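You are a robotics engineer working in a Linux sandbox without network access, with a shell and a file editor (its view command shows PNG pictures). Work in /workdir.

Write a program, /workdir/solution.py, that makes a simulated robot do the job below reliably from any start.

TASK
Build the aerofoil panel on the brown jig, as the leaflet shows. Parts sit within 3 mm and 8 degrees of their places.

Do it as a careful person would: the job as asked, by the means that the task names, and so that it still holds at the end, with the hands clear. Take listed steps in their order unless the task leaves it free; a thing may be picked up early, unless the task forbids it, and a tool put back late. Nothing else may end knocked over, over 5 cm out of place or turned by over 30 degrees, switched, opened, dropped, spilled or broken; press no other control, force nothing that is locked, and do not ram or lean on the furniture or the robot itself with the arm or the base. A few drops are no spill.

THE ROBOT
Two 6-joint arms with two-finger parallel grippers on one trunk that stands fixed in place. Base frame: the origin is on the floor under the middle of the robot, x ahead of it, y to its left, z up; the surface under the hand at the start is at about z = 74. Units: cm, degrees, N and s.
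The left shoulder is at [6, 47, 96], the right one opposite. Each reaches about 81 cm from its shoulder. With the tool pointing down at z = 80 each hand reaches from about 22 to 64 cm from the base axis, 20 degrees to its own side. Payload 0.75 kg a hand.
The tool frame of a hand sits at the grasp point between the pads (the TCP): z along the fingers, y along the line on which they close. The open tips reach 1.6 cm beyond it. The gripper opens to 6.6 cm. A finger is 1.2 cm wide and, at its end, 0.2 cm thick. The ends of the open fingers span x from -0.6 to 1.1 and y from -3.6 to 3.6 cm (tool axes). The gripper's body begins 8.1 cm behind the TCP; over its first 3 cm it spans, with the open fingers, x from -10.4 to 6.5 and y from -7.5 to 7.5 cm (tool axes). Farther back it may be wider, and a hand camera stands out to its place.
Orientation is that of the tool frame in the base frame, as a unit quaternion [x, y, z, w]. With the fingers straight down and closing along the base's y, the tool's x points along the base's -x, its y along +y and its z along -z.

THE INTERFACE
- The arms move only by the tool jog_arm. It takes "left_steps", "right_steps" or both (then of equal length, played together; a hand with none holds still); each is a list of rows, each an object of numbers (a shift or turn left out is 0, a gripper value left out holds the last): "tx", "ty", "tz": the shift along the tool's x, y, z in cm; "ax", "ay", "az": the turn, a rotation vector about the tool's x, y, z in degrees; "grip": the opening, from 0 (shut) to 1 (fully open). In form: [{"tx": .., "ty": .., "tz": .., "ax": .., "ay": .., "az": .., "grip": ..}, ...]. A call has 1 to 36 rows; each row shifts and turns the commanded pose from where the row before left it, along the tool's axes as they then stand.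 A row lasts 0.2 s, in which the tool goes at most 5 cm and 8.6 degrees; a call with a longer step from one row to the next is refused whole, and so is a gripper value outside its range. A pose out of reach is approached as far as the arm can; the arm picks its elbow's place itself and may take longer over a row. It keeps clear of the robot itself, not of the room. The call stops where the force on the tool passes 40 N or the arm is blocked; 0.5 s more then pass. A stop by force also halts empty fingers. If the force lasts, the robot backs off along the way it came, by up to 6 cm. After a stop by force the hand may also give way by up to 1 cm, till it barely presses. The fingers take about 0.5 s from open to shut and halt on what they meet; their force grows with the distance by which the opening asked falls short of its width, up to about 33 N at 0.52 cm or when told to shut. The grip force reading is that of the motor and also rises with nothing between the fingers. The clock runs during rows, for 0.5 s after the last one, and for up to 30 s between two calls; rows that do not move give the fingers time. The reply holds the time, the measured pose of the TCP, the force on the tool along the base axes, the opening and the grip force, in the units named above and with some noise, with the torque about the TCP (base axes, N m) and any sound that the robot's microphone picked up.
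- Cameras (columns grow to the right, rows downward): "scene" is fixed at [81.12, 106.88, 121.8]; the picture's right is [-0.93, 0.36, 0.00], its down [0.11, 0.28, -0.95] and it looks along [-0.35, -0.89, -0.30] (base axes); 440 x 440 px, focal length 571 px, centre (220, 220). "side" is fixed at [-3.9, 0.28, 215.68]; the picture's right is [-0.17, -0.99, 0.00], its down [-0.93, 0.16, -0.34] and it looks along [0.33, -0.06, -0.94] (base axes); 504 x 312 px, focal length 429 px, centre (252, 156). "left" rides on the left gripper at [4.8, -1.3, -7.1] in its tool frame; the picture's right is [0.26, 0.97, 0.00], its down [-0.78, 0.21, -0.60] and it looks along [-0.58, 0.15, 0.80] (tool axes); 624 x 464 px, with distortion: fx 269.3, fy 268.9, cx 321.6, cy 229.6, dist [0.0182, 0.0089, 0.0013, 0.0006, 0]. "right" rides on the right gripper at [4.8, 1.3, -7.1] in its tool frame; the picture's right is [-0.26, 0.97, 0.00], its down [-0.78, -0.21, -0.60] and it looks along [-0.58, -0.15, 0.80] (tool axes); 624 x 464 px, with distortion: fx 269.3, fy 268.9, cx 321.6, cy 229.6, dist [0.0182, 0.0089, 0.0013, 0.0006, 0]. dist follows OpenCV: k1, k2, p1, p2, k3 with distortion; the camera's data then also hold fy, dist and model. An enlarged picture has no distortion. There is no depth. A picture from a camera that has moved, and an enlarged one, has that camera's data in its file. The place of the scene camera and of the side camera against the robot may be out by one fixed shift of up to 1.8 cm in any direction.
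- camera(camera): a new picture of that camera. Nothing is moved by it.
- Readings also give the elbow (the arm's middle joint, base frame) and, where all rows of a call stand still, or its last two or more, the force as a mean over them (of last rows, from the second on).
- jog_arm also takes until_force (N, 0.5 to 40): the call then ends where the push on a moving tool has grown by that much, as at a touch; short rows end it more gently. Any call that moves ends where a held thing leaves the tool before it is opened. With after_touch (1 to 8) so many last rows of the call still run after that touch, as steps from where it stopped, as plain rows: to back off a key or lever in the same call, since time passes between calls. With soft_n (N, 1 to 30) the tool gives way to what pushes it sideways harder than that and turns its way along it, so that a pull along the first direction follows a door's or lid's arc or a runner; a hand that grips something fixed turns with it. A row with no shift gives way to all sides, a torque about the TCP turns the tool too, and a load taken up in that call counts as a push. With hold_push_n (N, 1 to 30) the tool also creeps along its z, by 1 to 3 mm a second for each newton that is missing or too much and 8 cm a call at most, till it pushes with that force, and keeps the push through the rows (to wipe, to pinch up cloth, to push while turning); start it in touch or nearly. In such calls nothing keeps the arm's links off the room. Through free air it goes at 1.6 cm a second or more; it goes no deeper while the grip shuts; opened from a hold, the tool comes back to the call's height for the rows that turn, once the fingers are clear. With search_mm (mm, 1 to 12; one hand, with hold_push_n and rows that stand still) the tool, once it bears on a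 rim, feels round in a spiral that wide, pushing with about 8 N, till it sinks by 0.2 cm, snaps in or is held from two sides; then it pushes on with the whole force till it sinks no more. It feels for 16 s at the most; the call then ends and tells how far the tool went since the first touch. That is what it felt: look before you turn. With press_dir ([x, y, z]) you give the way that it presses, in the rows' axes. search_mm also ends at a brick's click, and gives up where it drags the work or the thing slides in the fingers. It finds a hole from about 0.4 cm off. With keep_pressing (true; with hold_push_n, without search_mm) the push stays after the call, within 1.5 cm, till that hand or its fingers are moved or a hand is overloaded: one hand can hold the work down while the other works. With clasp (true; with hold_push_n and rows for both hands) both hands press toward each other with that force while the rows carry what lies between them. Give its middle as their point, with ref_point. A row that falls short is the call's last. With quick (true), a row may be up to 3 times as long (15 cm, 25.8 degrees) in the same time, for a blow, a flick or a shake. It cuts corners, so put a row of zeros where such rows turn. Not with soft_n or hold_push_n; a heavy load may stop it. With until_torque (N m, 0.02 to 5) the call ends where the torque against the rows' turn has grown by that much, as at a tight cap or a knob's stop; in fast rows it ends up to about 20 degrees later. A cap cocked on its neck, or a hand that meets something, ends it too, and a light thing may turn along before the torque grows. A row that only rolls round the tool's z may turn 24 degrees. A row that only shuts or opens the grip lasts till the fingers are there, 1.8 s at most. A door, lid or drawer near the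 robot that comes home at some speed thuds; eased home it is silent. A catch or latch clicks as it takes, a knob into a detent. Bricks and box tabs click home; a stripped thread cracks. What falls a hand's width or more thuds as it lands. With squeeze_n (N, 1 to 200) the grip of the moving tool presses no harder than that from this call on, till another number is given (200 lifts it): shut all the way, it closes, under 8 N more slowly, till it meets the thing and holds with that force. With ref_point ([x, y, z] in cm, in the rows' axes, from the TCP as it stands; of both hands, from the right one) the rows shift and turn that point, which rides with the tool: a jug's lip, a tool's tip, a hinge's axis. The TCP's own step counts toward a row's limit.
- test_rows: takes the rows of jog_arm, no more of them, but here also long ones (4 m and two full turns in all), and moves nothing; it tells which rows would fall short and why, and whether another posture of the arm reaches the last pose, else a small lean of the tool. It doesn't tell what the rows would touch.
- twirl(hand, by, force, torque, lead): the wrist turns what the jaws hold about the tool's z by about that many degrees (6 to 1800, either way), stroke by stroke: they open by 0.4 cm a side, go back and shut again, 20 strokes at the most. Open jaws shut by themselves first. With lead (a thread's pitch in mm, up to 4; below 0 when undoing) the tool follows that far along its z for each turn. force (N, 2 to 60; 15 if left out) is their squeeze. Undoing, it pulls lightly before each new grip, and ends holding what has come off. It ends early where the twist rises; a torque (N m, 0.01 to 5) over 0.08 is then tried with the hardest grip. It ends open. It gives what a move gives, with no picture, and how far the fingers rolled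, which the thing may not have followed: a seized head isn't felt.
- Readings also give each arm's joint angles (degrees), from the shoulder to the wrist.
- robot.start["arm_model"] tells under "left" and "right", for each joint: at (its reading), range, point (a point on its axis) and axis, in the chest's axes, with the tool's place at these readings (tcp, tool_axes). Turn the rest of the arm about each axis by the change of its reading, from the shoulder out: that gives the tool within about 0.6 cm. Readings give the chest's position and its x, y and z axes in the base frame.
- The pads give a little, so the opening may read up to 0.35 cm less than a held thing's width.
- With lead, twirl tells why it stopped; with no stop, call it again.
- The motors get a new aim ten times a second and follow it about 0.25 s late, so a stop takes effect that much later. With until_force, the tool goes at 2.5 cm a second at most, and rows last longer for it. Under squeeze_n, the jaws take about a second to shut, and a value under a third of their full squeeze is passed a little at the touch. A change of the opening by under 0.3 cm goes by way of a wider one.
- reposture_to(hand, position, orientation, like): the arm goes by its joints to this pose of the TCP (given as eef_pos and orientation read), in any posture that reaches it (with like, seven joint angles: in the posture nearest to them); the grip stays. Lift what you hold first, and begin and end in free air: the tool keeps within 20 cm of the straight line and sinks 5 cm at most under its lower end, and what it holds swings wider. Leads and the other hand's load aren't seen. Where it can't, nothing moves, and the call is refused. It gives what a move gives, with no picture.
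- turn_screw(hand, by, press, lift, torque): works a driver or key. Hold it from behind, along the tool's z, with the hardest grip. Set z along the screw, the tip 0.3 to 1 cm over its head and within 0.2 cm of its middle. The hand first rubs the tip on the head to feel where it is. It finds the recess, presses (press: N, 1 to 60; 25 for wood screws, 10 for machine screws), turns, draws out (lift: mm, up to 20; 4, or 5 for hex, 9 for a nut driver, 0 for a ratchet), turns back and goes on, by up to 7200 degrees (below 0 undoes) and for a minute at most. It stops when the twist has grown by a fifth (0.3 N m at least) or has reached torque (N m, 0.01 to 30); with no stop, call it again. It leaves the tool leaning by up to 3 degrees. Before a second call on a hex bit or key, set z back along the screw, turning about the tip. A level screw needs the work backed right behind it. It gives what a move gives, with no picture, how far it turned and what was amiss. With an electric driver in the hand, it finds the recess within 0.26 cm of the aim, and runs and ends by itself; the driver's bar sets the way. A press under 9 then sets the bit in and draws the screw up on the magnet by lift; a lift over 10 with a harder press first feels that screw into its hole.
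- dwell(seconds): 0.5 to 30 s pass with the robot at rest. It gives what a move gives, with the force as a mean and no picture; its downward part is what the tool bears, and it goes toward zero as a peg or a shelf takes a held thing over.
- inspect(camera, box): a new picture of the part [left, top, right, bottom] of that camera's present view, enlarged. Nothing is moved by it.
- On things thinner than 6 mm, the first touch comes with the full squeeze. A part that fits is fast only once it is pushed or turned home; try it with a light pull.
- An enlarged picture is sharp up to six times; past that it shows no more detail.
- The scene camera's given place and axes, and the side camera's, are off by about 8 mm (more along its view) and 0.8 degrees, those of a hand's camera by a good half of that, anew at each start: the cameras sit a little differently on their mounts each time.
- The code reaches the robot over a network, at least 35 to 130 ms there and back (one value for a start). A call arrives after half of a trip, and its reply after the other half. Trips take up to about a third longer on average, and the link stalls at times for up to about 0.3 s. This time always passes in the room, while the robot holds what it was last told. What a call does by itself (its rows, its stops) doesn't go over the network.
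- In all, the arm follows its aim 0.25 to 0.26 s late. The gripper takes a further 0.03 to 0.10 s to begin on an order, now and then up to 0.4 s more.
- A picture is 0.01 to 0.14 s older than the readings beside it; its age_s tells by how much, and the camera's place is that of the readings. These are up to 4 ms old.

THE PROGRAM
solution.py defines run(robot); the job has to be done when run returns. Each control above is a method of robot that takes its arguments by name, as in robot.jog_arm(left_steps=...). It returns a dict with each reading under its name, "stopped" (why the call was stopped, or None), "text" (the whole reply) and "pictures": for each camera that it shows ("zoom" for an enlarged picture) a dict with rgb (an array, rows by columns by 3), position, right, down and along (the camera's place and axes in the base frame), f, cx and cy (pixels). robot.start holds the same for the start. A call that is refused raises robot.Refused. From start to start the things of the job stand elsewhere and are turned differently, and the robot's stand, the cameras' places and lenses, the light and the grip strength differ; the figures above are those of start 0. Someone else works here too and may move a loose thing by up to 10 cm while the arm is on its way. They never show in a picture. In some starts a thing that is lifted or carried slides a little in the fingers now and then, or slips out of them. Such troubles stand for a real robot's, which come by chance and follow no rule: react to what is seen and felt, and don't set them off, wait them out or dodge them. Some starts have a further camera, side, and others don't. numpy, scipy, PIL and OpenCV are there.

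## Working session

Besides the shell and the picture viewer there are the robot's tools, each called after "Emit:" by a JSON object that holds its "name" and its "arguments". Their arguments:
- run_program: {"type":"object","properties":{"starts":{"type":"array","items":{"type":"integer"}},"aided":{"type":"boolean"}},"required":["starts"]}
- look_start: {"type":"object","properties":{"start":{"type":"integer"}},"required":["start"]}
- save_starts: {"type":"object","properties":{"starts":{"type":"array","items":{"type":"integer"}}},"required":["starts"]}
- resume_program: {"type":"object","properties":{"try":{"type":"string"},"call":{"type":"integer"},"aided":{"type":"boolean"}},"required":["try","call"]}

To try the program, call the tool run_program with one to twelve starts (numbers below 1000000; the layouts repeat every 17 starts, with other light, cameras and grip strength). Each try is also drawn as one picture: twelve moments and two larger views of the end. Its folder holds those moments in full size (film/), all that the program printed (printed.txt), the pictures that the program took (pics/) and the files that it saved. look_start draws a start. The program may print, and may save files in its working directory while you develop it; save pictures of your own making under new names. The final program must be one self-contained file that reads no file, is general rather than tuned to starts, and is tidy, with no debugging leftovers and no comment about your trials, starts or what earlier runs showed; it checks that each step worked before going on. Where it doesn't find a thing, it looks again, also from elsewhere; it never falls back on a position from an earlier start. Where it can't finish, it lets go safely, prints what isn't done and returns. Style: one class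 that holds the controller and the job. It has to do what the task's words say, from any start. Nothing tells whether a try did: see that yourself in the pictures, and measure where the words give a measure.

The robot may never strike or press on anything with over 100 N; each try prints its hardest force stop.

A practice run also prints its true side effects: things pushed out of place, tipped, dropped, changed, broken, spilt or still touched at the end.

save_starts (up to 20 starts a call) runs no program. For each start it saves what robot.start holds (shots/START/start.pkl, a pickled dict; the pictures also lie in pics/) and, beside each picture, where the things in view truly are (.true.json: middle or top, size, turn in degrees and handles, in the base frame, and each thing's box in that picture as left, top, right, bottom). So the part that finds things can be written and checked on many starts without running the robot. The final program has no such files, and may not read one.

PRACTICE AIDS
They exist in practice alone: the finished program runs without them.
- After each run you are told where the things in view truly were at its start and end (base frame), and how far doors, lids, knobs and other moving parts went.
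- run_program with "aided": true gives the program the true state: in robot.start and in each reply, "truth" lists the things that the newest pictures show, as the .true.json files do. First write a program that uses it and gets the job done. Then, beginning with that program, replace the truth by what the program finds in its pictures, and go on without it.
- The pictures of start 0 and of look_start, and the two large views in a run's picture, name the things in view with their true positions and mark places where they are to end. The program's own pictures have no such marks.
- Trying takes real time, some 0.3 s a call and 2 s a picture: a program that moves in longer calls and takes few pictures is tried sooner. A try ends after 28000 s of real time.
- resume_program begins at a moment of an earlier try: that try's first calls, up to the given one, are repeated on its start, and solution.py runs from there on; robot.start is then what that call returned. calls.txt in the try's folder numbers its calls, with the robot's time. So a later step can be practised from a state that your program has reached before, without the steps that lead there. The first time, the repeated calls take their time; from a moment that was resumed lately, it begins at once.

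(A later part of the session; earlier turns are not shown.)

```bash
cd /workdir; python3 -c "
import pickle,json,glob
for s in range(17):
    d=pickle.load(open(f'shots/{s}/start.pkl','rb'))
    print('---',s,d['left_eef_pos'],d['right_eef_pos'],d['chest position'],list(d['pictures']), [ (p['rgb'].shape, round(p['f'])) for p in d['pictures'].values()], d['pictures']['scene']['position'], d['pictures'].get('side',{}).get('position'))
    t=json.load(open(f'shots/{s}/pics/000_left.true.json'))
    for th in t['things']: print('   ',th['name'],th['centre'],th['size'],th['yaw'],th['tilt'])
"; python3 -c "
import numpy,scipy,cv2,PIL; print(numpy.__version__,scipy.__version__,cv2.__version__,PIL.__version__)
import matplotlib"
```

```text
--- 0 [28.21, 6.66, 107.9] [35.63, -21.86, 101.32] [0.01, 0.01, 96.02] ['scene', 'right', 'left', 'side'] [((440, 440, 3), 571), ((464, 624, 3), 269), ((464, 624, 3), 269), ((312, 504, 3), 429)] [ 81.12 106.88 121.8 ] [ -3.9    0.28 215.68]
    plywood rib [48.0, 34.1, 76.3] [0.4, 17.0, 3.7] -90.0 0
    plywood rib [48.0, 31.5, 76.3] [0.4, 17.0, 3.7] -90.0 0
    end rib [48.0, 28.9, 76.3] [0.6, 17.0, 3.7] -90.0 0
    plywood rib [48.0, 26.3, 76.3] [0.4, 17.0, 3.7] -90.0 0
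    plywood rib [48.0, 23.7, 76.3] [0.4, 17.0, 3.7] -90.0 0
    plywood rib [48.0, 21.1, 76.3] [0.4, 17.0, 3.7] -90.0 0
    end rib [48.0, 18.5, 76.3] [0.6, 17.0, 3.7] -90.0 0
    plywood rib [48.0, 15.9, 76.3] [0.4, 17.0, 3.7] -90.0 0
    spruce spar [26.0, -8.5, 74.4] [35.2, 0.8, 0.8] -88.0 90
    spruce spar [35.1, -8.0, 75.6] [35.2, 0.8, 0.8] -90.0 0
    carbon tube [32.2, -8.0, 75.6] [35.2, 0.8, 0.8] -90.0 11
    foam nose block [58.3, -56.4, 75.3] [4.1, 4.5, 2.6] -106.0 0
    foam nose block [71.0, -41.4, 75.3] [4.1, 4.5, 2.6] 154.0 0
    foam nose block [33.4, -57.6, 75.3] [4.1, 4.5, 2.6] 123.0 0
    foam nose block [57.2, -36.3, 75.3] [4.1, 4.5, 2.6] 99.0 0
    foam nose block [42.7, -57.1, 75.3] [4.1, 4.5, 2.6] 92.0 0
--- 1 [33.37, 11.61, 97.7] [46.5, -34.54, 99.64] [-0.01, -0.01, 95.99] ['scene', 'right', 'left', 'side'] [((440, 440, 3), 560), ((464, 624, 3), 269), ((464, 624, 3), 269), ((312, 504, 3), 429)] [ 49.03  81.48 119.54] [ -4.45 -23.11 219.64]
    plywood rib [48.0, 34.1, 76.3] [0.4, 17.0, 3.7] -90.0 0
    plywood rib [48.0, 31.5, 76.3] [0.4, 17.0, 3.7] -90.0 0
    end rib [48.0, 28.9, 76.3] [0.6, 17.0, 3.7] -90.0 0
    plywood rib [48.0, 26.3, 76.3] [0.4, 17.0, 3.7] -90.0 0
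    plywood rib [48.0, 23.7, 76.3] [0.4, 17.0, 3.7] -90.0 0
    plywood rib [48.0, 21.1, 76.3] [0.4, 17.0, 3.7] -90.0 0
    end rib [48.0, 18.5, 76.3] [0.6, 17.0, 3.7] -90.0 0
    plywood rib [48.0, 15.9, 76.3] [0.4, 17.0, 3.7] -90.0 0
    spruce spar [26.6, -11.5, 74.4] [35.2, 0.8, 0.8] -90.0 90
    spruce spar [37.1, -3.7, 75.1] [35.2, 0.8, 0.8] -93.0 2
    carbon tube [32.2, -8.0, 75.6] [35.2, 0.8, 0.8] -90.0 11
    foam nose block [59.4, -41.7, 75.3] [4.1, 4.5, 2.6] 14.0 0
    foam nose block [51.4, -33.9, 75.3] [4.1, 4.5, 2.6] 23.0 0
    foam nose block [50.3, -50.4, 75.3] [4.1, 4.5, 2.6] -97.0 0
    foam nose block [33.4, -30.4, 75.3] [4.1, 4.5, 2.6] 157.0 0
    foam nose block [49.1, -43.2, 75.3] [4.1, 4.5, 2.6] -142.0 0
--- 2 [33.76, 10.35, 98.79] [32.38, -14.11, 99.61] [-0.01, -0.01, 96.0] ['scene', 'right', 'left', 'side'] [((440, 440, 3), 421), ((464, 624, 3), 269), ((464, 624, 3), 269), ((312, 504, 3), 359)] [ 15.61  76.15 118.77] [ 25.28  -3.37 182.68]
    plywood rib [58.0, 34.1, 76.3] [0.4, 17.0, 3.7] -90.0 0
    plywood rib [58.0, 31.5, 76.3] [0.4, 17.0, 3.7] -90.0 0
    end rib [58.0, 28.9, 76.3] [0.6, 17.0, 3.7] -90.0 0
    plywood rib [58.0, 26.3, 76.3] [0.4, 17.0, 3.7] -90.0 0
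    plywood rib [58.0, 23.7, 76.3] [0.4, 17.0, 3.7] -90.0 0
    plywood rib [58.0, 21.1, 76.3] [0.4, 17.0, 3.7] -90.0 0
    end rib [58.0, 18.5, 76.3] [0.6, 17.0, 3.7] -90.0 0
    plywood rib [58.0, 15.9, 76.3] [0.4, 17.0, 3.7] -90.0 0
    spruce spar [39.1, -8.0, 75.6] [35.2, 0.8, 0.8] -90.0 0
    spruce spar [47.1, -8.5, 74.4] [35.2, 0.8, 0.8] -91.0 0
    carbon tube [42.2, -8.0, 75.6] [35.2, 0.8, 0.8] -90.0 11
    foam nose block [40.7, -38.4, 75.3] [4.1, 4.5, 2.6] 92.0 0
    foam nose block [64.8, -36.8, 75.3] [4.1, 4.5, 2.6] 75.0 0
    foam nose block [46.2, -45.0, 75.3] [4.1, 4.5, 2.6] -103.0 0
    foam nose block [68.5, -46.1, 75.3] [4.1, 4.5, 2.6] -94.0 0
    foam nose block [54.4, -42.7, 75.3] [4.1, 4.5, 2.6] 21.0 0
--- 3 [34.64, 6.87, 102.27] [34.47, -23.7, 103.27] [-0.0, 0.0, 95.99] ['scene', 'right', 'left', 'side'] [((440, 440, 3), 447), ((464, 624, 3), 269), ((464, 624, 3), 269), ((312, 504, 3), 330)] [ 24.03  76.86 124.3 ] [ 26.43 -20.99 187.5 ]
    plywood rib [53.0, 34.1, 76.3] [0.4, 17.0, 3.7] -90.0 0
    plywood rib [53.0, 31.5, 76.3] [0.4, 17.0, 3.7] -90.0 0
    end rib [53.0, 28.9, 76.3] [0.6, 17.0, 3.7] -90.0 0
    plywood rib [53.0, 26.3, 76.3] [0.4, 17.0, 3.7] -90.0 0
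    plywood rib [53.0, 23.7, 76.3] [0.4, 17.0, 3.7] -90.0 0
    plywood rib [53.0, 21.1, 76.3] [0.4, 17.0, 3.7] -90.0 0
    end rib [53.0, 18.5, 76.3] [0.6, 17.0, 3.7] -90.0 0
    plywood rib [53.0, 15.9, 76.3] [0.4, 17.0, 3.7] -90.0 0
    spruce spar [34.1, -8.0, 75.6] [35.2, 0.8, 0.8] -90.0 0
    spruce spar [40.1, -8.0, 75.6] [35.2, 0.8, 0.8] -90.0 0
    carbon tube [37.2, -8.0, 75.6] [35.2, 0.8, 0.8] -90.0 11
    foam nose block [37.8, -54.2, 75.3] [4.1, 4.5, 2.6] -110.0 0
    foam nose block [65.4, -48.1, 75.3] [4.1, 4.5, 2.6] 8.0 0
    foam nose block [71.2, -41.3, 75.3] [4.1, 4.5, 2.6] 74.0 0
    foam nose block [38.9, -32.4, 75.3] [4.1, 4.5, 2.6] -36.0 0
    foam nose block [50.8, -31.0, 75.3] [4.1, 4.5, 2.6] 15.0 0
--- 4 [34.96, 4.85, 99.02] [37.71, -26.28, 106.0] [-0.0, 0.0, 96.02] ['scene', 'right', 'left', 'side'] [((440, 440, 3), 450), ((464, 624, 3), 269), ((464, 624, 3), 269), ((312, 504, 3), 429)] [ 26.49  76.35 109.68] [  1.18   8.69 213.47]
    plywood rib [48.0, 29.1, 76.3] [0.4, 17.0, 3.7] -90.0 0
    plywood rib [48.0, 26.5, 76.3] [0.4, 17.0, 3.7] -90.0 0
    end rib [48.0, 23.9, 76.3] [0.6, 17.0, 3.7] -90.0 0
    plywood rib [48.0, 21.3, 76.3] [0.4, 17.0, 3.7] -90.0 0
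    plywood rib [48.0, 18.7, 76.3] [0.4, 17.0, 3.7] -90.0 0
    plywood rib [48.0, 16.1, 76.3] [0.4, 17.0, 3.7] -90.0 0
    end rib [48.0, 13.5, 76.3] [0.6, 17.0, 3.7] -90.0 0
    plywood rib [48.0, 10.9, 76.3] [0.4, 17.0, 3.7] -90.0 0
    spruce spar [26.6, -12.8, 74.4] [35.2, 0.8, 0.8] -90.0 90
    spruce spar [35.1, -13.0, 75.6] [35.2, 0.8, 0.8] -90.0 0
    carbon tube [32.2, -13.0, 75.6] [35.2, 0.8, 0.8] -90.0 11
    foam nose block [38.3, -37.6, 75.3] [4.1, 4.5, 2.6] -64.0 0
    foam nose block [47.6, -39.5, 75.3] [4.1, 4.5, 2.6] -142.0 0
    foam nose block [53.9, -49.3, 75.3] [4.1, 4.5, 2.6] -145.0 0
    foam nose block [61.5, -35.7, 75.3] [4.1, 4.5, 2.6] 69.0 0
    foam nose block [67.4, -49.1, 75.3] [4.1, 4.5, 2.6] -56.0 0
--- 5 [32.59, 13.71, 98.86] [34.58, -23.39, 102.92] [-0.0, -0.01, 96.0] ['scene', 'right', 'left', 'side'] [((440, 440, 3), 408), ((464, 624, 3), 269), ((464, 624, 3), 269), ((312, 504, 3), 334)] [-35.22  44.7  114.17] [ 16.89 -25.61 184.33]
    plywood rib [48.0, 34.1, 76.3] [0.4, 17.0, 3.7] -90.0 0
    plywood rib [48.0, 31.5, 76.3] [0.4, 17.0, 3.7] -90.0 0
    end rib [48.0, 28.9, 76.3] [0.6, 17.0, 3.7] -90.0 0
    plywood rib [48.0, 26.3, 76.3] [0.4, 17.0, 3.7] -90.0 0
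    plywood rib [48.0, 23.7, 76.3] [0.4, 17.0, 3.7] -90.0 0
    plywood rib [48.0, 21.1, 76.3] [0.4, 17.0, 3.7] -90.0 0
    end rib [48.0, 18.5, 76.3] [0.6, 17.0, 3.7] -90.0 0
    plywood rib [48.0, 15.9, 76.3] [0.4, 17.0, 3.7] -90.0 0
    spruce spar [28.4, -8.0, 75.6] [35.2, 0.8, 0.8] -94.0 0
    spruce spar [37.6, -7.7, 74.4] [35.2, 0.8, 0.8] -89.0 0
    carbon tube [32.2, -8.0, 75.6] [35.2, 0.8, 0.8] -90.0 11
    foam nose block [45.7, -55.2, 75.3] [4.1, 4.5, 2.6] 90.0 0
    foam nose block [68.0, -40.3, 75.3] [4.1, 4.5, 2.6] -135.0 0
    foam nose block [61.8, -52.9, 75.3] [4.1, 4.5, 2.6] 105.0 0
    foam nose block [57.2, -41.8, 75.3] [4.1, 4.5, 2.6] 7.0 0
    foam nose block [34.3, -57.7, 75.3] [4.1, 4.5, 2.6] -83.0 0
--- 6 [28.47, 5.24, 106.5] [36.74, -19.8, 99.77] [-0.01, 0.01, 96.0] ['scene', 'right', 'left', 'side'] [((440, 440, 3), 604), ((464, 624, 3), 269), ((464, 624, 3), 269), ((312, 504, 3), 376)] [ 15.91 114.57 125.09] [ 18.38 -16.01 186.23]
    plywood rib [48.0, 34.1, 76.3] [0.4, 17.0, 3.7] -90.0 0
    plywood rib [48.0, 31.5, 76.3] [0.4, 17.0, 3.7] -90.0 0
    end rib [48.0, 28.9, 76.3] [0.6, 17.0, 3.7] -90.0 0
    plywood rib [48.0, 26.3, 76.3] [0.4, 17.0, 3.7] -90.0 0
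    plywood rib [48.0, 23.7, 76.3] [0.4, 17.0, 3.7] -90.0 0
    plywood rib [48.0, 21.1, 76.3] [0.4, 17.0, 3.7] -90.0 0
    end rib [48.0, 18.5, 76.3] [0.6, 17.0, 3.7] -90.0 0
    plywood rib [48.0, 15.9, 76.3] [0.4, 17.0, 3.7] -90.0 0
    spruce spar [29.1, -8.0, 75.6] [35.2, 0.8, 0.8] -90.0 0
    spruce spar [37.9, -8.6, 74.4] [35.2, 0.8, 0.8] -91.0 90
    carbon tube [32.2, -8.0, 75.6] [35.2, 0.8, 0.8] -90.0 11
    foam nose block [33.8, -30.3, 75.3] [4.1, 4.5, 2.6] 108.0 0
    foam nose block [48.2, -34.0, 75.3] [4.1, 4.5, 2.6] 1.0 0
    foam nose block [40.7, -33.4, 75.3] [4.1, 4.5, 2.6] 91.0 0
    foam nose block [41.9, -40.3, 75.3] [4.1, 4.5, 2.6] 7.0 0
    foam nose block [58.6, -39.2, 75.3] [4.1, 4.5, 2.6] 179.0 0
--- 7 [35.09, 2.97, 95.22] [38.88, -24.86, 101.97] [-0.0, 0.02, 95.99] ['scene', 'right', 'left', 'side'] [((440, 440, 3), 429), ((464, 624, 3), 269), ((464, 624, 3), 269), ((312, 504, 3), 346)] [ 24.09  73.82 109.4 ] [ 25.82 -20.62 185.66]
    plywood rib [53.0, 29.1, 76.3] [0.4, 17.0, 3.7] -90.0 0
    plywood rib [53.0, 26.5, 76.3] [0.4, 17.0, 3.7] -90.0 0
    end rib [53.0, 23.9, 76.3] [0.6, 17.0, 3.7] -90.0 0
    plywood rib [53.0, 21.3, 76.3] [0.4, 17.0, 3.7] -90.0 0
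    plywood rib [53.0, 18.7, 76.3] [0.4, 17.0, 3.7] -90.0 0
    plywood rib [53.0, 16.1, 76.3] [0.4, 17.0, 3.7] -90.0 0
    end rib [53.0, 13.5, 76.3] [0.6, 17.0, 3.7] -90.0 0
    plywood rib [53.0, 10.9, 76.3] [0.4, 17.0, 3.7] -90.0 0
    spruce spar [34.1, -13.0, 75.6] [35.2, 0.8, 0.8] -90.0 0
    spruce spar [40.1, -13.0, 75.6] [35.2, 0.8, 0.8] -90.0 0
    carbon tube [37.2, -13.0, 75.6] [35.2, 0.8, 0.8] -90.0 11
    foam nose block [32.7, -40.3, 75.3] [4.1, 4.5, 2.6] -73.0 0
    foam nose block [43.1, -40.3, 75.3] [4.1, 4.5, 2.6] -13.0 0
    foam nose block [56.3, -39.5, 75.3] [4.1, 4.5, 2.6] 68.0 0
    foam nose block [45.5, -51.7, 75.3] [4.1, 4.5, 2.6] 119.0 0
    foam nose block [42.5, -61.4, 75.3] [4.1, 4.5, 2.6] -57.0 0
--- 8 [28.01, 7.35, 106.62] [46.92, -31.43, 97.54] [-0.01, 0.01, 96.01] ['scene', 'right', 'left', 'side'] [((440, 440, 3), 564), ((464, 624, 3), 269), ((464, 624, 3), 269), ((312, 504, 3), 350)] [  9.21  63.46 129.55] [ 22.65 -13.03 183.7 ]
    plywood rib [53.0, 29.1, 76.3] [0.4, 17.0, 3.7] -90.0 0
    plywood rib [53.0, 26.5, 76.3] [0.4, 17.0, 3.7] -90.0 0
    end rib [53.0, 23.9, 76.3] [0.6, 17.0, 3.7] -90.0 0
    plywood rib [53.0, 21.3, 76.3] [0.4, 17.0, 3.7] -90.0 0
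    plywood rib [53.0, 18.7, 76.3] [0.4, 17.0, 3.7] -90.0 0
    plywood rib [53.0, 16.1, 76.3] [0.4, 17.0, 3.7] -90.0 0
    end rib [53.0, 13.5, 76.3] [0.6, 17.0, 3.7] -90.0 0
    plywood rib [53.0, 10.9, 76.3] [0.4, 17.0, 3.7] -90.0 0
    spruce spar [34.1, -13.0, 75.6] [35.2, 0.8, 0.8] -90.0 0
    spruce spar [40.1, -13.0, 75.6] [35.2, 0.8, 0.8] -90.0 0
    carbon tube [37.2, -13.0, 75.6] [35.2, 0.8, 0.8] -90.0 11
    foam nose block [34.1, -57.5, 75.3] [4.1, 4.5, 2.6] 168.0 0
    foam nose block [38.8, -36.0, 75.3] [4.1, 4.5, 2.6] -19.0 0
    foam nose block [74.7, -43.2, 75.3] [4.1, 4.5, 2.6] 81.0 0
    foam nose block [60.0, -49.8, 75.3] [4.1, 4.5, 2.6] 81.0 0
    foam nose block [70.9, -50.5, 75.3] [4.1, 4.5, 2.6] -143.0 0
--- 9 [35.05, 3.15, 95.27] [36.12, -35.21, 105.75] [0.0, -0.0, 96.0] ['scene', 'right', 'left', 'side'] [((440, 440, 3), 604), ((464, 624, 3), 269), ((464, 624, 3), 269), ((312, 504, 3), 303)] [ 31.53 118.26 122.14] [ 21.95  17.38 186.06]
    plywood rib [48.0, 29.1, 76.3] [0.4, 17.0, 3.7] -90.0 0
    plywood rib [48.0, 26.5, 76.3] [0.4, 17.0, 3.7] -90.0 0
    end rib [48.0, 23.9, 76.3] [0.6, 17.0, 3.7] -90.0 0
    plywood rib [48.0, 21.3, 76.3] [0.4, 17.0, 3.7] -90.0 0
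    plywood rib [48.0, 18.7, 76.3] [0.4, 17.0, 3.7] -90.0 0
    plywood rib [48.0, 16.1, 76.3] [0.4, 17.0, 3.7] -90.0 0
    end rib [48.0, 13.5, 76.3] [0.6, 17.0, 3.7] -90.0 0
    plywood rib [48.0, 10.9, 76.3] [0.4, 17.0, 3.7] -90.0 0
    spruce spar [29.1, -13.0, 75.6] [35.2, 0.8, 0.8] -90.0 0
    spruce spar [35.1, -13.0, 75.6] [35.2, 0.8, 0.8] -90.0 0
    carbon tube [32.2, -13.0, 75.6] [35.2, 0.8, 0.8] -90.0 11
    foam nose block [36.4, -49.6, 75.3] [4.1, 4.5, 2.6] -125.0 0
    foam nose block [60.8, -58.5, 75.3] [4.1, 4.5, 2.6] -176.0 0
    foam nose block [38.0, -56.5, 75.3] [4.1, 4.5, 2.6] 81.0 0
    foam nose block [48.7, -46.0, 75.3] [4.1, 4.5, 2.6] -155.0 0
    foam nose block [48.1, -54.4, 75.3] [4.1, 4.5, 2.6] 103.0 0
--- 10 [34.33, 7.95, 101.11] [34.47, -23.57, 100.86] [-0.0, -0.02, 96.01] ['scene', 'right', 'left', 'side'] [((440, 440, 3), 604), ((464, 624, 3), 269), ((464, 624, 3), 269), ((312, 504, 3), 388)] [  5.19 116.64 122.7 ] [ 51.74  -0.63 190.38]
    plywood rib [48.0, 34.1, 76.3] [0.4, 17.0, 3.7] -90.0 0
    plywood rib [48.0, 31.5, 76.3] [0.4, 17.0, 3.7] -90.0 0
    end rib [48.0, 28.9, 76.3] [0.6, 17.0, 3.7] -90.0 0
    plywood rib [48.0, 26.3, 76.3] [0.4, 17.0, 3.7] -90.0 0
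    plywood rib [48.0, 23.7, 76.3] [0.4, 17.0, 3.7] -90.0 0
    plywood rib [48.0, 21.1, 76.3] [0.4, 17.0, 3.7] -90.0 0
    end rib [48.0, 18.5, 76.3] [0.6, 17.0, 3.7] -90.0 0
    plywood rib [48.0, 15.9, 76.3] [0.4, 17.0, 3.7] -90.0 0
    spruce spar [28.0, -8.1, 75.2] [35.2, 0.8, 0.8] -96.0 2
    spruce spar [35.1, -8.0, 75.6] [35.2, 0.8, 0.8] -90.0 0
    carbon tube [32.2, -8.0, 75.6] [35.2, 0.8, 0.8] -90.0 11
    foam nose block [38.4, -58.1, 75.3] [4.1, 4.5, 2.6] -8.0 0
    foam nose block [61.8, -47.4, 75.3] [4.1, 4.5, 2.6] 93.0 0
    foam nose block [46.5, -48.7, 75.3] [4.1, 4.5, 2.6] -149.0 0
    foam nose block [37.7, -38.2, 75.3] [4.1, 4.5, 2.6] 34.0 0
    foam nose block [48.2, -32.7, 75.3] [4.1, 4.5, 2.6] 7.0 0
--- 11 [27.21, 10.06, 107.27] [37.49, -18.3, 101.29] [-0.01, 0.0, 96.0] ['scene', 'right', 'left', 'side'] [((440, 440, 3), 438), ((464, 624, 3), 269), ((464, 624, 3), 269), ((312, 504, 3), 353)] [ 20.55  79.1  121.83] [ 19.6  -22.4  187.46]
    plywood rib [48.0, 34.1, 76.3] [0.4, 17.0, 3.7] -90.0 0
    plywood rib [48.0, 31.5, 76.3] [0.4, 17.0, 3.7] -90.0 0
    end rib [48.0, 28.9, 76.3] [0.6, 17.0, 3.7] -90.0 0
    plywood rib [48.0, 26.3, 76.3] [0.4, 17.0, 3.7] -90.0 0
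    plywood rib [48.0, 23.7, 76.3] [0.4, 17.0, 3.7] -90.0 0
    plywood rib [48.0, 21.1, 76.3] [0.4, 17.0, 3.7] -90.0 0
    end rib [48.0, 18.5, 76.3] [0.6, 17.0, 3.7] -90.0 0
    plywood rib [48.0, 15.9, 76.3] [0.4, 17.0, 3.7] -90.0 0
    spruce spar [25.5, -11.4, 74.4] [35.2, 0.8, 0.8] -90.0 0
    spruce spar [35.1, -8.0, 75.6] [35.2, 0.8, 0.8] -90.0 0
    carbon tube [32.2, -8.0, 75.6] [35.2, 0.8, 0.8] -90.0 11
    foam nose block [38.6, -53.1, 75.3] [4.1, 4.5, 2.6] 3.0 0
    foam nose block [69.1, -39.3, 75.3] [4.1, 4.5, 2.6] 17.0 0
    foam nose block [50.4, -52.1, 75.3] [4.1, 4.5, 2.6] -120.0 0
    foam nose block [44.1, -33.8, 75.3] [4.1, 4.5, 2.6] 31.0 0
    foam nose block [52.7, -35.0, 75.3] [4.1, 4.5, 2.6] -104.0 0
--- 12 [34.16, 8.8, 100.13] [35.92, -21.34, 103.26] [-0.0, -0.0, 96.0] ['scene', 'right', 'left', 'side'] [((440, 440, 3), 421), ((464, 624, 3), 269), ((464, 624, 3), 269), ((312, 504, 3), 429)] [-30.54  49.56 128.89] [ -0.43  12.6  216.14]
    plywood rib [48.0, 34.1, 76.3] [0.4, 17.0, 3.7] -90.0 0
    plywood rib [48.0, 31.5, 76.3] [0.4, 17.0, 3.7] -90.0 0
    end rib [48.0, 28.9, 76.3] [0.6, 17.0, 3.7] -90.0 0
    plywood rib [48.0, 26.3, 76.3] [0.4, 17.0, 3.7] -90.0 0
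    plywood rib [48.0, 23.7, 76.3] [0.4, 17.0, 3.7] -90.0 0
    plywood rib [48.0, 21.1, 76.3] [0.4, 17.0, 3.7] -90.0 0
    end rib [48.0, 18.5, 76.3] [0.6, 17.0, 3.7] -90.0 0
    plywood rib [48.0, 15.9, 76.3] [0.4, 17.0, 3.7] -90.0 0
    spruce spar [29.1, -8.0, 75.6] [35.2, 0.8, 0.8] -90.0 0
    spruce spar [36.6, -4.5, 75.2] [35.2, 0.8, 0.8] -96.0 62
    carbon tube [32.2, -8.0, 75.6] [35.2, 0.8, 0.8] -90.0 11
    foam nose block [48.4, -37.5, 75.3] [4.1, 4.5, 2.6] 100.0 0
    foam nose block [54.6, -47.7, 75.3] [4.1, 4.5, 2.6] -70.0 0
    foam nose block [43.0, -49.8, 75.3] [4.1, 4.5, 2.6] -137.0 0
    foam nose block [28.3, -41.5, 75.3] [4.1, 4.5, 2.6] -1.0 0
    foam nose block [59.1, -35.6, 75.3] [4.1, 4.5, 2.6] 87.0 0
--- 13 [33.97, 9.55, 98.5] [35.5, -21.93, 104.65] [0.0, -0.01, 96.0] ['scene', 'right', 'left', 'side'] [((440, 440, 3), 406), ((464, 624, 3), 269), ((464, 624, 3), 269), ((312, 504, 3), 281)] [ 71.33  70.06 123.11] [ 21.21 -37.25 180.48]
    plywood rib [48.0, 34.1, 76.3] [0.4, 17.0, 3.7] -90.0 0
    plywood rib [48.0, 31.5, 76.3] [0.4, 17.0, 3.7] -90.0 0
    end rib [48.0, 28.9, 76.3] [0.6, 17.0, 3.7] -90.0 0
    plywood rib [48.0, 26.3, 76.3] [0.4, 17.0, 3.7] -90.0 0
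    plywood rib [48.0, 23.7, 76.3] [0.4, 17.0, 3.7] -90.0 0
    plywood rib [48.0, 21.1, 76.3] [0.4, 17.0, 3.7] -90.0 0
    end rib [48.0, 18.5, 76.3] [0.6, 17.0, 3.7] -90.0 0
    plywood rib [48.0, 15.9, 76.3] [0.4, 17.0, 3.7] -90.0 0
    spruce spar [29.1, -8.0, 75.6] [35.2, 0.8, 0.8] -90.0 0
    spruce spar [36.4, -11.6, 75.6] [35.2, 0.8, 0.8] -90.0 0
    carbon tube [32.2, -8.0, 75.6] [35.2, 0.8, 0.8] -90.0 11
    foam nose block [58.2, -48.7, 75.3] [4.1, 4.5, 2.6] 22.0 0
    foam nose block [46.5, -32.6, 75.3] [4.1, 4.5, 2.6] 5.0 0
    foam nose block [32.4, -51.1, 75.3] [4.1, 4.5, 2.6] -29.0 0
    foam nose block [40.4, -55.1, 75.3] [4.1, 4.5, 2.6] -4.0 0
    foam nose block [42.7, -39.5, 75.3] [4.1, 4.5, 2.6] 0.0 0
--- 14 [28.22, 6.33, 108.12] [40.73, -34.33, 98.02] [0.01, 0.0, 96.0] ['scene', 'right', 'left', 'side'] [((440, 440, 3), 407), ((464, 624, 3), 269), ((464, 624, 3), 269), ((312, 504, 3), 429)] [-29.57  39.97 114.28] [ 13.13 -32.62 217.78]
    plywood rib [53.0, 29.1, 76.3] [0.4, 17.0, 3.7] -90.0 0
    plywood rib [53.0, 26.5, 76.3] [0.4, 17.0, 3.7] -90.0 0
    end rib [53.0, 23.9, 76.3] [0.6, 17.0, 3.7] -90.0 0
    plywood rib [53.0, 21.3, 76.3] [0.4, 17.0, 3.7] -90.0 0
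    plywood rib [53.0, 18.7, 76.3] [0.4, 17.0, 3.7] -90.0 0
    plywood rib [53.0, 16.1, 76.3] [0.4, 17.0, 3.7] -90.0 0
    end rib [53.0, 13.5, 76.3] [0.6, 17.0, 3.7] -90.0 0
    plywood rib [53.0, 10.9, 76.3] [0.4, 17.0, 3.7] -90.0 0
    spruce spar [34.1, -13.0, 75.6] [35.2, 0.8, 0.8] -90.0 0
    spruce spar [40.1, -13.0, 75.6] [35.2, 0.8, 0.8] -90.0 0
    carbon tube [37.2, -13.0, 75.6] [35.2, 0.8, 0.8] -90.0 11
    foam nose block [48.4, -61.4, 75.3] [4.1, 4.5, 2.6] 30.0 0
    foam nose block [57.7, -40.3, 75.3] [4.1, 4.5, 2.6] 21.0 0
    foam nose block [40.4, -59.4, 75.3] [4.1, 4.5, 2.6] -64.0 0
    foam nose block [61.3, -58.2, 75.3] [4.1, 4.5, 2.6] -170.0 0
    foam nose block [54.4, -48.5, 75.3] [4.1, 4.5, 2.6] 146.0 0
--- 15 [33.18, 12.35, 102.39] [35.46, -22.07, 104.23] [0.0, -0.02, 95.99] ['scene', 'right', 'left', 'side'] [((440, 440, 3), 526), ((464, 624, 3), 269), ((464, 624, 3), 269), ((312, 504, 3), 429)] [  5.9   75.64 111.42] [ 11.76 -36.82 217.19]
    plywood rib [58.0, 34.1, 76.3] [0.4, 17.0, 3.7] -90.0 0
    plywood rib [58.0, 31.5, 76.3] [0.4, 17.0, 3.7] -90.0 0
    end rib [58.0, 28.9, 76.3] [0.6, 17.0, 3.7] -90.0 0
    plywood rib [58.0, 26.3, 76.3] [0.4, 17.0, 3.7] -90.0 0
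    plywood rib [58.0, 23.7, 76.3] [0.4, 17.0, 3.7] -90.0 0
    plywood rib [58.0, 21.1, 76.3] [0.4, 17.0, 3.7] -90.0 0
    end rib [58.0, 18.5, 76.3] [0.6, 17.0, 3.7] -90.0 0
    plywood rib [58.0, 15.9, 76.3] [0.4, 17.0, 3.7] -90.0 0
    spruce spar [39.1, -8.0, 75.6] [35.2, 0.8, 0.8] -90.0 0
    spruce spar [45.1, -8.0, 75.6] [35.2, 0.8, 0.8] -90.0 0
    carbon tube [42.2, -8.0, 75.6] [35.2, 0.8, 0.8] -90.0 11
    foam nose block [49.1, -43.1, 75.3] [4.1, 4.5, 2.6] 100.0 0
    foam nose block [70.0, -31.6, 75.3] [4.1, 4.5, 2.6] 56.0 0
    foam nose block [71.2, -50.7, 75.3] [4.1, 4.5, 2.6] -61.0 0
    foam nose block [53.0, -34.1, 75.3] [4.1, 4.5, 2.6] -147.0 0
    foam nose block [40.2, -34.8, 75.3] [4.1, 4.5, 2.6] 8.0 0
--- 16 [35.11, 3.05, 95.26] [41.8, -41.29, 106.19] [-0.02, 0.02, 96.0] ['scene', 'right', 'left', 'side'] [((440, 440, 3), 530), ((464, 624, 3), 269), ((464, 624, 3), 269), ((312, 504, 3), 429)] [ 48.71  76.2  105.54] [ -8.27   1.48 213.99]
    plywood rib [48.0, 29.1, 76.3] [0.4, 17.0, 3.7] -90.0 0
    plywood rib [48.0, 26.5, 76.3] [0.4, 17.0, 3.7] -90.0 0
    end rib [48.0, 23.9, 76.3] [0.6, 17.0, 3.7] -90.0 0
    plywood rib [48.0, 21.3, 76.3] [0.4, 17.0, 3.7] -90.0 0
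    plywood rib [48.0, 18.7, 76.3] [0.4, 17.0, 3.7] -90.0 0
    plywood rib [48.0, 16.1, 76.3] [0.4, 17.0, 3.7] -90.0 0
    end rib [48.0, 13.5, 76.3] [0.6, 17.0, 3.7] -90.0 0
    plywood rib [48.0, 10.9, 76.3] [0.4, 17.0, 3.7] -90.0 0
    spruce spar [26.9, -12.5, 74.4] [35.2, 0.8, 0.8] -91.0 0
    spruce spar [35.1, -13.0, 75.6] [35.2, 0.8, 0.8] -90.0 0
    carbon tube [32.2, -13.0, 75.6] [35.2, 0.8, 0.8] -90.0 11
    foam nose block [57.6, -52.2, 75.3] [4.1, 4.5, 2.6] -102.0 0
    foam nose block [37.1, -42.0, 75.3] [4.1, 4.5, 2.6] 103.0 0
    foam nose block [28.5, -46.0, 75.3] [4.1, 4.5, 2.6] -74.0 0
    foam nose block [62.5, -43.1, 75.3] [4.1, 4.5, 2.6] -137.0 0
    foam nose block [53.4, -62.4, 75.3] [4.1, 4.5, 2.6] -35.0 0
2.3.5 1.16.1 4.12.0 12.3.0Traceback (most recent call last):
  File "<string>", line 3, in <module>
    import matplotlib
ModuleNotFoundError: No module named 'matplotlib'
```

View /workdir/shots/0/pics/000_side.png

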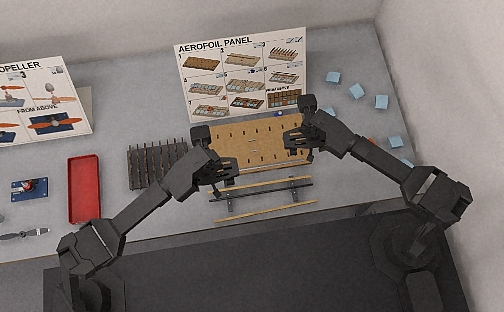

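```bash
cd /workdir; cat > solution.py <<'EOF'
import numpy as np
from PIL import Image
from scipy.spatial.transform import Rotation as Rot

def run(robot):
    st = robot.start
    def save(r, name):
        for c,p in r['pictures'].items():
            print(name, c, p['rgb'].shape, {k:v for k,v in p.items() if k!='rgb'})
            Image.fromarray(p['rgb']).save(f'{name}_{c}.png')
    r = robot.inspect(camera='side', box=[170,20,320,130]); save(r,'a')
    print(r['text'])
    r = robot.inspect(camera='side', box=[175,35,245,90]); save(r,'a1')
    r = robot.inspect(camera='side', box=[290,60,430,180]); save(r,'a2')
    r = robot.inspect(camera='right', box=[310,220,624,464]); save(r,'b')
    r = robot.inspect(camera='left', box=[80,250,310,464]); save(r,'c')
    r = robot.jog_arm(right_steps=[{'tx':-2,'ty':2,'ay':0}]*6)
    print(r['text']); print(r.keys())
    save(r,'d')
    r = robot.camera(camera='right'); save(r,'e')
    print(r['text']); print(r.keys())
EOF
```

```text
(no output)
```

Emit:
{"name": "run_program", "arguments": {"starts": [0]}}

```text
start 0: the program ran to its end; ended at 3 s after 7 calls; force stops 0; side effects: none; picture: runs/002_start0/film.png
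truly, at the start (base frame, cm): plywood rib middle [48.0, 34.1, 76.3], turned -90.0 degrees; plywood rib middle [48.0, 31.5, 76.3], turned -90.0 degrees; end rib middle [48.0, 28.9, 76.3], turned -90.0 degrees; plywood rib middle [48.0, 26.3, 76.3], turned -90.0 degrees; plywood rib middle [48.0, 23.7, 76.3], turned -90.0 degrees; plywood rib middle [48.0, 21.1, 76.3], turned -90.0 degrees; end rib middle [48.0, 18.5, 76.3], turned -90.0 degrees; plywood rib middle [48.0, 15.9, 76.3], turned -90.0 degrees; spruce spar middle [26.0, -8.5, 74.4], turned -88.0 degrees; spruce spar middle [35.1, -8.0, 75.6], turned -90.0 degrees; carbon tube middle [32.2, -8.0, 75.6], turned -90.0 degrees; foam nose block middle [58.3, -56.4, 75.3], turned -106.0 degrees; foam nose block middle [71.0, -41.4, 75.3], turned 154.0 degrees; foam nose block middle [33.4, -57.6, 75.3], turned 123.0 degrees; foam nose block middle [57.2, -36.3, 75.3], turned 99.0 degrees; foam nose block middle [42.7, -57.1, 75.3], turned 92.0 degrees
truly, at the end (base frame, cm): plywood rib middle [48.0, 34.1, 76.3], turned -90.0 degrees; plywood rib middle [48.0, 31.5, 76.3], turned -90.0 degrees; end rib middle [48.0, 28.9, 76.3], turned -90.0 degrees; plywood rib middle [48.0, 26.3, 76.3], turned -90.0 degrees; plywood rib middle [48.0, 23.7, 76.3], turned -90.0 degrees; plywood rib middle [48.0, 21.1, 76.3], turned -90.0 degrees; end rib middle [48.0, 18.5, 76.3], turned -90.0 degrees; plywood rib middle [48.0, 15.9, 76.3], turned -90.0 degrees; spruce spar middle [26.0, -8.5, 74.4], turned -88.0 degrees; spruce spar middle [35.1, -8.0, 75.6], turned -90.0 degrees; carbon tube middle [32.2, -8.0, 75.6], turned -90.0 degrees; foam nose block middle [58.3, -56.4, 75.3], turned -106.0 degrees; foam nose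 block middle [71.0, -41.4, 75.3], turned 154.0 degrees; foam nose block middle [33.4, -57.6, 75.3], turned 123.0 degrees; foam nose block middle [57.2, -36.3, 75.3], turned 99.0 degrees; foam nose block middle [42.7, -57.1, 75.3], turned 92.0 degrees
: array([ -3.9 ,   0.28, 215.68]), 'right': array([-0.1709, -0.9853,  0.    ]), 'down': array([-0.927 ,  0.1608, -0.3389]), 'along': array([ 0.3339, -0.0579, -0.9408]), 'f': 1114.4, 'cx': -28.8, 'cy': 249.6, 'age_s': 0.12}
b zoom (458, 624, 3) {'position': array([ 30.95, -20.53, 108.41]), 'right': array([ 0.2534,  0.9672, -0.0158]), 'down': array([ 0.7859, -0.1963,  0.5864]), 'along': array([ 0.5641, -0.1611, -0.8098]), 'f': 515.4, 'cx': 43.5, 'cy': 18.4, 'age_s': 0.096}
c zoom (458, 624, 3) {'position': array([ 23.47,   5.14, 115.03]), 'right': array([-0.2531,  0.9672,  0.0213]), 'down': array([0.7839, 0.1921, 0.5903]), 'along': array([ 0.5669,  0.1661, -0.8068]), 'f': 587.7, 'cx': 583.4, 'cy': -43.3, 'age_s': 0.11}
time: 3.1
left_eef_pos: [28.19, 6.65, 107.91]
left_orientation: [0.001, 1.0, 0.01, -0.006]
left_force: [-1.9, 3.6, -2.5]
left_torque: [-0.06, -0.05, -0.01]
left_grip_width: 6.6
left_gripper_force: 0.0
left_joint angles: [61.1, 23.1, 0.0, 54.2, 0.1, 104.0, 61.0]
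left_elbow: [14.31, 31.9, 121.29]
right_eef_pos: [47.04, -10.88, 101.53]
right_orientation: [0.0, 1.0, -0.004, -0.005]
right_force: [-2.9, -3.9, -0.4]
right_torque: [0.03, -0.09, 0.08]
right_grip_width: 6.6
right_gripper_force: 0.1
right_joint angles: [41.3, 52.4, 0.0, 14.2, 0.1, 114.1, 41.3]
right_elbow: [26.59, -28.89, 109.6]
right hand out of reach, approached as far as the arm can: row 6 (row 6: the arm is stretched; short by 1.2 cm and 0.0 degrees)
right joints allow a turn about the tool's z of: [130.0, -210.0]
chest position: [0.01, 0.01, 96.02]
chest axes: [[1.0, 0.0, 0.0], [0.0, 1.0, 0.0], [0.0, 0.0, 1.0]]
dict_keys(['stopped', 'text', 'time', 'left_eef_pos', 'left_orientation', 'left_force', 'left_torque', 'left_grip_width', 'left_gripper_force', 'left_joint angles', 'left_elbow', 'right_eef_pos', 'right_orientation', 'right_force', 'right_torque', 'right_grip_width', 'right_gripper_force', 'right_joint angles', 'right_elbow', 'right hand out of reach, approached as far as the arm can', "right joints allow a turn about the tool's z of", 'chest position', 'chest axes', 'pictures'])
e right (464, 624, 3) {'position': array([ 42.36,  -9.57, 108.56]), 'right': array([ 0.2556,  0.9667, -0.0115]), 'down': array([ 0.7828, -0.1999,  0.5894]), 'along': array([ 0.5674, -0.1596, -0.8078]), 'f': 269.3, 'cx': 321.6, 'cy': 229.6, 'fy': 268.9, 'dist': array([0.0182, 0.0089, 0.0013, 0.0006, 0.    ]), 'model': 'radial', 'age_s': 0.117}
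taken
dict_keys(['stopped', 'text', 'taken', 'pictures'])
```

```bash
cd /workdir; ls -R runs | head -50; cat runs/002_start0/calls.txt
```

```text
runs:
002_start0

runs/002_start0:
a1_zoom.png
a2_zoom.png
a_zoom.png
b_zoom.png
c_zoom.png
calls.txt
e_right.png
film
film.png
pics
printed.txt
solution.py

runs/002_start0/film:
00_0s.png
01_0s.png
02_0s.png
03_0s.png
04_0s.png
05_0s.png
06_3s.png
07_3s.png
08_3s.png
09_3s.png
10_3s.png
11_3s.png

runs/002_start0/pics:
000_left.json
000_left.png
000_right.json
000_right.png
000_scene.json
000_scene.png
000_side.json
000_side.png
001_zoom.json
001_zoom.png
002_zoom.json
002_zoom.png
003_zoom.json
003_zoom.png
004_zoom.json
004_zoom.png
005_zoom.json
005_zoom.png
1 0.1 s inspect
2 0.3 s inspect
3 0.5 s inspect
4 0.7 s inspect
5 1.0 s inspect
6 3.1 s jog_arm
7 3.2 s camera
```

View /workdir/runs/002_start0/a_zoom.png

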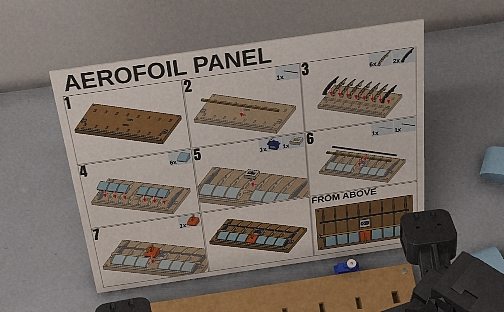

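View /workdir/runs/002_start0/e_right.png

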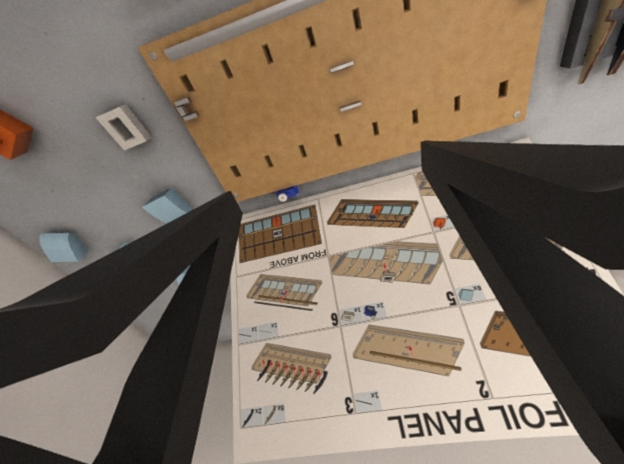

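View /workdir/runs/002_start0/film.png

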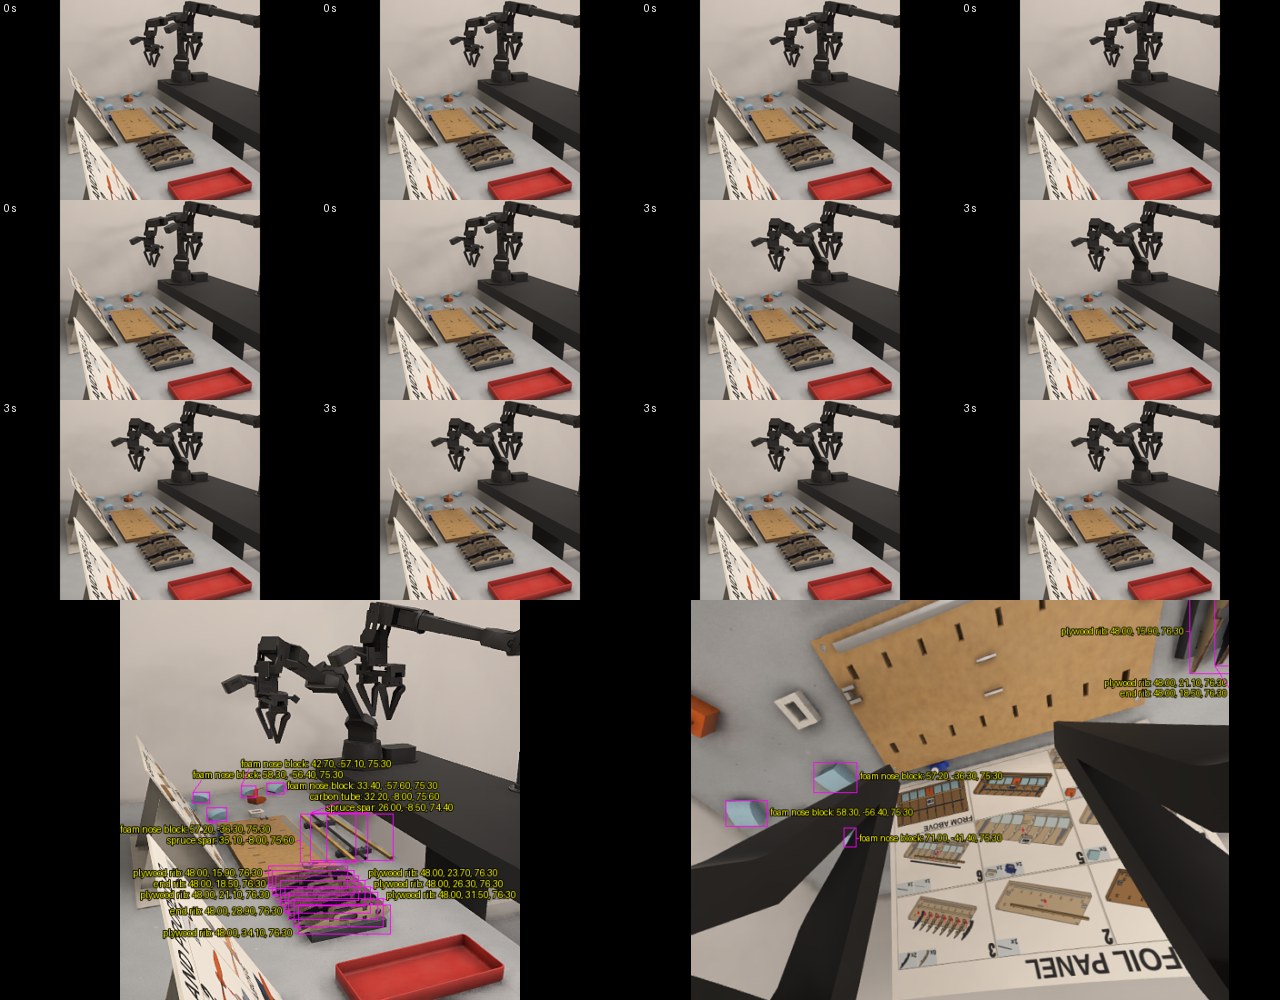

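```bash
cd /workdir; cat > solution.py <<'EOF'
import numpy as np
from PIL import Image
from scipy.spatial.transform import Rotation as Rot

def run(robot):
    st = robot.start
    def save(r, name, rot=True):
        for c,p in r['pictures'].items():
            im = p['rgb'][::-1,::-1] if rot else p['rgb']
            Image.fromarray(im).save(f'{name}_{c}.png')
    r = robot.jog_arm(right_steps=[{'tx':-2,'ty':2,'ay':0}]*5+[{'tz':1.5}]*4)
    print(r['text'])
    r = robot.jog_arm(right_steps=[{'ay':-4, 'az':-2}]*7)
    print(r['text'])
    r = robot.camera(camera='right'); save(r,'e',False)
EOF
```

```text
(no output)
```

Emit:
{"name": "run_program", "arguments": {"starts": [0]}}

```text
start 0: the program ran to its end; ended at 5 s after 3 calls; force stops 0; side effects: none; picture: runs/003_start0/film.png
truly, at the start (base frame, cm): plywood rib middle [48.0, 34.1, 76.3], turned -90.0 degrees; plywood rib middle [48.0, 31.5, 76.3], turned -90.0 degrees; end rib middle [48.0, 28.9, 76.3], turned -90.0 degrees; plywood rib middle [48.0, 26.3, 76.3], turned -90.0 degrees; plywood rib middle [48.0, 23.7, 76.3], turned -90.0 degrees; plywood rib middle [48.0, 21.1, 76.3], turned -90.0 degrees; end rib middle [48.0, 18.5, 76.3], turned -90.0 degrees; plywood rib middle [48.0, 15.9, 76.3], turned -90.0 degrees; spruce spar middle [26.0, -8.5, 74.4], turned -88.0 degrees; spruce spar middle [35.1, -8.0, 75.6], turned -90.0 degrees; carbon tube middle [32.2, -8.0, 75.6], turned -90.0 degrees; foam nose block middle [58.3, -56.4, 75.3], turned -106.0 degrees; foam nose block middle [71.0, -41.4, 75.3], turned 154.0 degrees; foam nose block middle [33.4, -57.6, 75.3], turned 123.0 degrees; foam nose block middle [57.2, -36.3, 75.3], turned 99.0 degrees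; foam nose block middle [42.7, -57.1, 75.3], turned 92.0 degrees
truly, at the end (base frame, cm): plywood rib middle [48.0, 34.1, 76.3], turned -90.0 degrees; plywood rib middle [48.0, 31.5, 76.3], turned -90.0 degrees; end rib middle [48.0, 28.9, 76.3], turned -90.0 degrees; plywood rib middle [48.0, 26.3, 76.3], turned -90.0 degrees; plywood rib middle [48.0, 23.7, 76.3], turned -90.0 degrees; plywood rib middle [48.0, 21.1, 76.3], turned -90.0 degrees; end rib middle [48.0, 18.5, 76.3], turned -90.0 degrees; plywood rib middle [48.0, 15.9, 76.3], turned -90.0 degrees; spruce spar middle [26.0, -8.5, 74.4], turned -88.0 degrees; spruce spar middle [35.1, -8.0, 75.6], turned -90.0 degrees; carbon tube middle [32.2, -8.0, 75.6], turned -90.0 degrees; foam nose block middle [58.3, -56.4, 75.3], turned -106.0 degrees; foam nose block middle [71.0, -41.4, 75.3], turned 154.0 degrees; foam nose block middle [33.4, -57.6, 75.3], turned 123.0 degrees; foam nose block middle [57.2, -36.3, 75.3], turned 99.0 degrees; foam nose block middle [42.7, -57.1, 75.3], turned 92.0 degrees
time: 2.4
left_eef_pos: [28.19, 6.65, 107.91]
left_orientation: [0.002, 1.0, 0.01, -0.006]
left_force: [-2.0, 3.8, -2.6]
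left_torque: [-0.06, -0.06, -0.01]
left_grip_width: 6.6
left_gripper_force: 0.0
left_joint angles: [61.1, 23.1, 0.0, 54.2, 0.1, 104.0, 61.0]
left_elbow: [14.31, 31.9, 121.29]
right_eef_pos: [45.73, -12.13, 94.48]
right_orientation: [0.0, 1.0, -0.011, -0.013]
right_force: [12.1, 9.2, 1.1]
right_torque: [-0.09, 0.05, 0.1]
right_grip_width: 6.6
right_gripper_force: 0.1
right_joint angles: [41.2, 39.2, 0.0, 52.7, 0.1, 90.1, 41.2]
right_elbow: [23.69, -31.39, 115.5]
right joints allow a turn about the tool's z of: [130.0, -210.0]
chest position: [0.01, 0.01, 96.02]
chest axes: [[1.0, 0.0, 0.0], [0.0, 1.0, 0.0], [0.0, 0.0, 1.0]]
time: 4.4
left_eef_pos: [28.2, 6.64, 107.92]
left_orientation: [0.002, 1.0, 0.01, -0.006]
left_force: [-1.4, 3.7, -3.1]
left_torque: [-0.03, -0.1, 0.01]
left_grip_width: 6.6
left_gripper_force: 0.1
left_joint angles: [61.1, 23.1, 0.0, 54.2, 0.1, 104.0, 61.0]
left_elbow: [14.31, 31.9, 121.29]
right_eef_pos: [45.65, -11.97, 94.26]
right_orientation: [-0.121, 0.967, -0.01, 0.226]
right_force: [9.1, 10.1, -0.9]
right_torque: [-0.07, 0.09, 0.03]
right_grip_width: 6.6
right_gripper_force: 0.1
right_joint angles: [48.0, 23.7, 0.0, 83.4, -21.5, 55.2, 43.3]
right_elbow: [17.7, -34.0, 121.08]
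right joints allow a turn about the tool's z of: [130.0, -210.0]
chest position: [0.01, 0.01, 96.02]
chest axes: [[1.0, 0.0, 0.0], [0.0, 1.0, 0.0], [0.0, 0.0, 1.0]]
```

View /workdir/runs/003_start0/e_right.png

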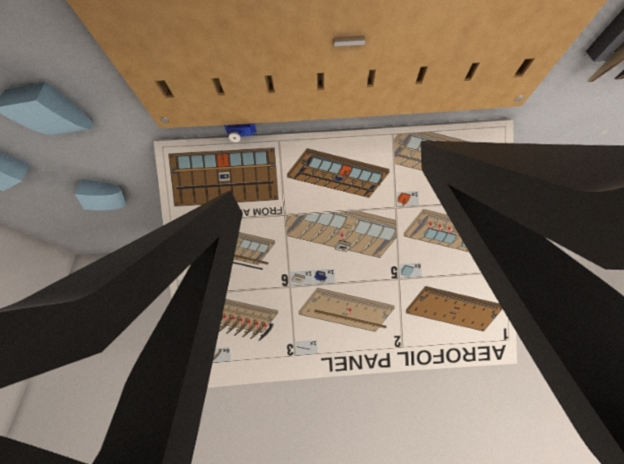

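```bash
cd /workdir; cat > solution.py <<'EOF'
import numpy as np
from PIL import Image
from scipy.spatial.transform import Rotation as Rot

def run(robot):
    st = robot.start
    def save(r, name, rot=True):
        for c,p in r['pictures'].items():
            im = p['rgb'][::-1,::-1] if rot else p['rgb']
            Image.fromarray(im).save(f'{name}_{c}.png')
    r = robot.jog_arm(right_steps=[{'tx':-2,'ty':2,'ay':0}]*5+[{'tz':1.5}]*4)
    r = robot.jog_arm(right_steps=[{'ay':-4, 'az':-2}]*7)
    save(robot.inspect(camera='right', box=[160,135,285,228]),'p9')
    save(robot.inspect(camera='right', box=[278,130,400,215]),'p8')
    save(robot.inspect(camera='right', box=[283,203,402,290]),'p5')
    save(robot.inspect(camera='right', box=[287,275,407,360]),'p2')
    save(robot.inspect(camera='right', box=[398,268,513,350]),'p1')
    r = robot.jog_arm(right_steps=[{'ax':-3}]*7)
    r = robot.camera(camera='right'); save(r,'e1',False)
    r = robot.jog_arm(right_steps=[{'ax':6}]*7)
    r = robot.camera(camera='right'); save(r,'e2',False)
EOF
```

```text
(no output)
```

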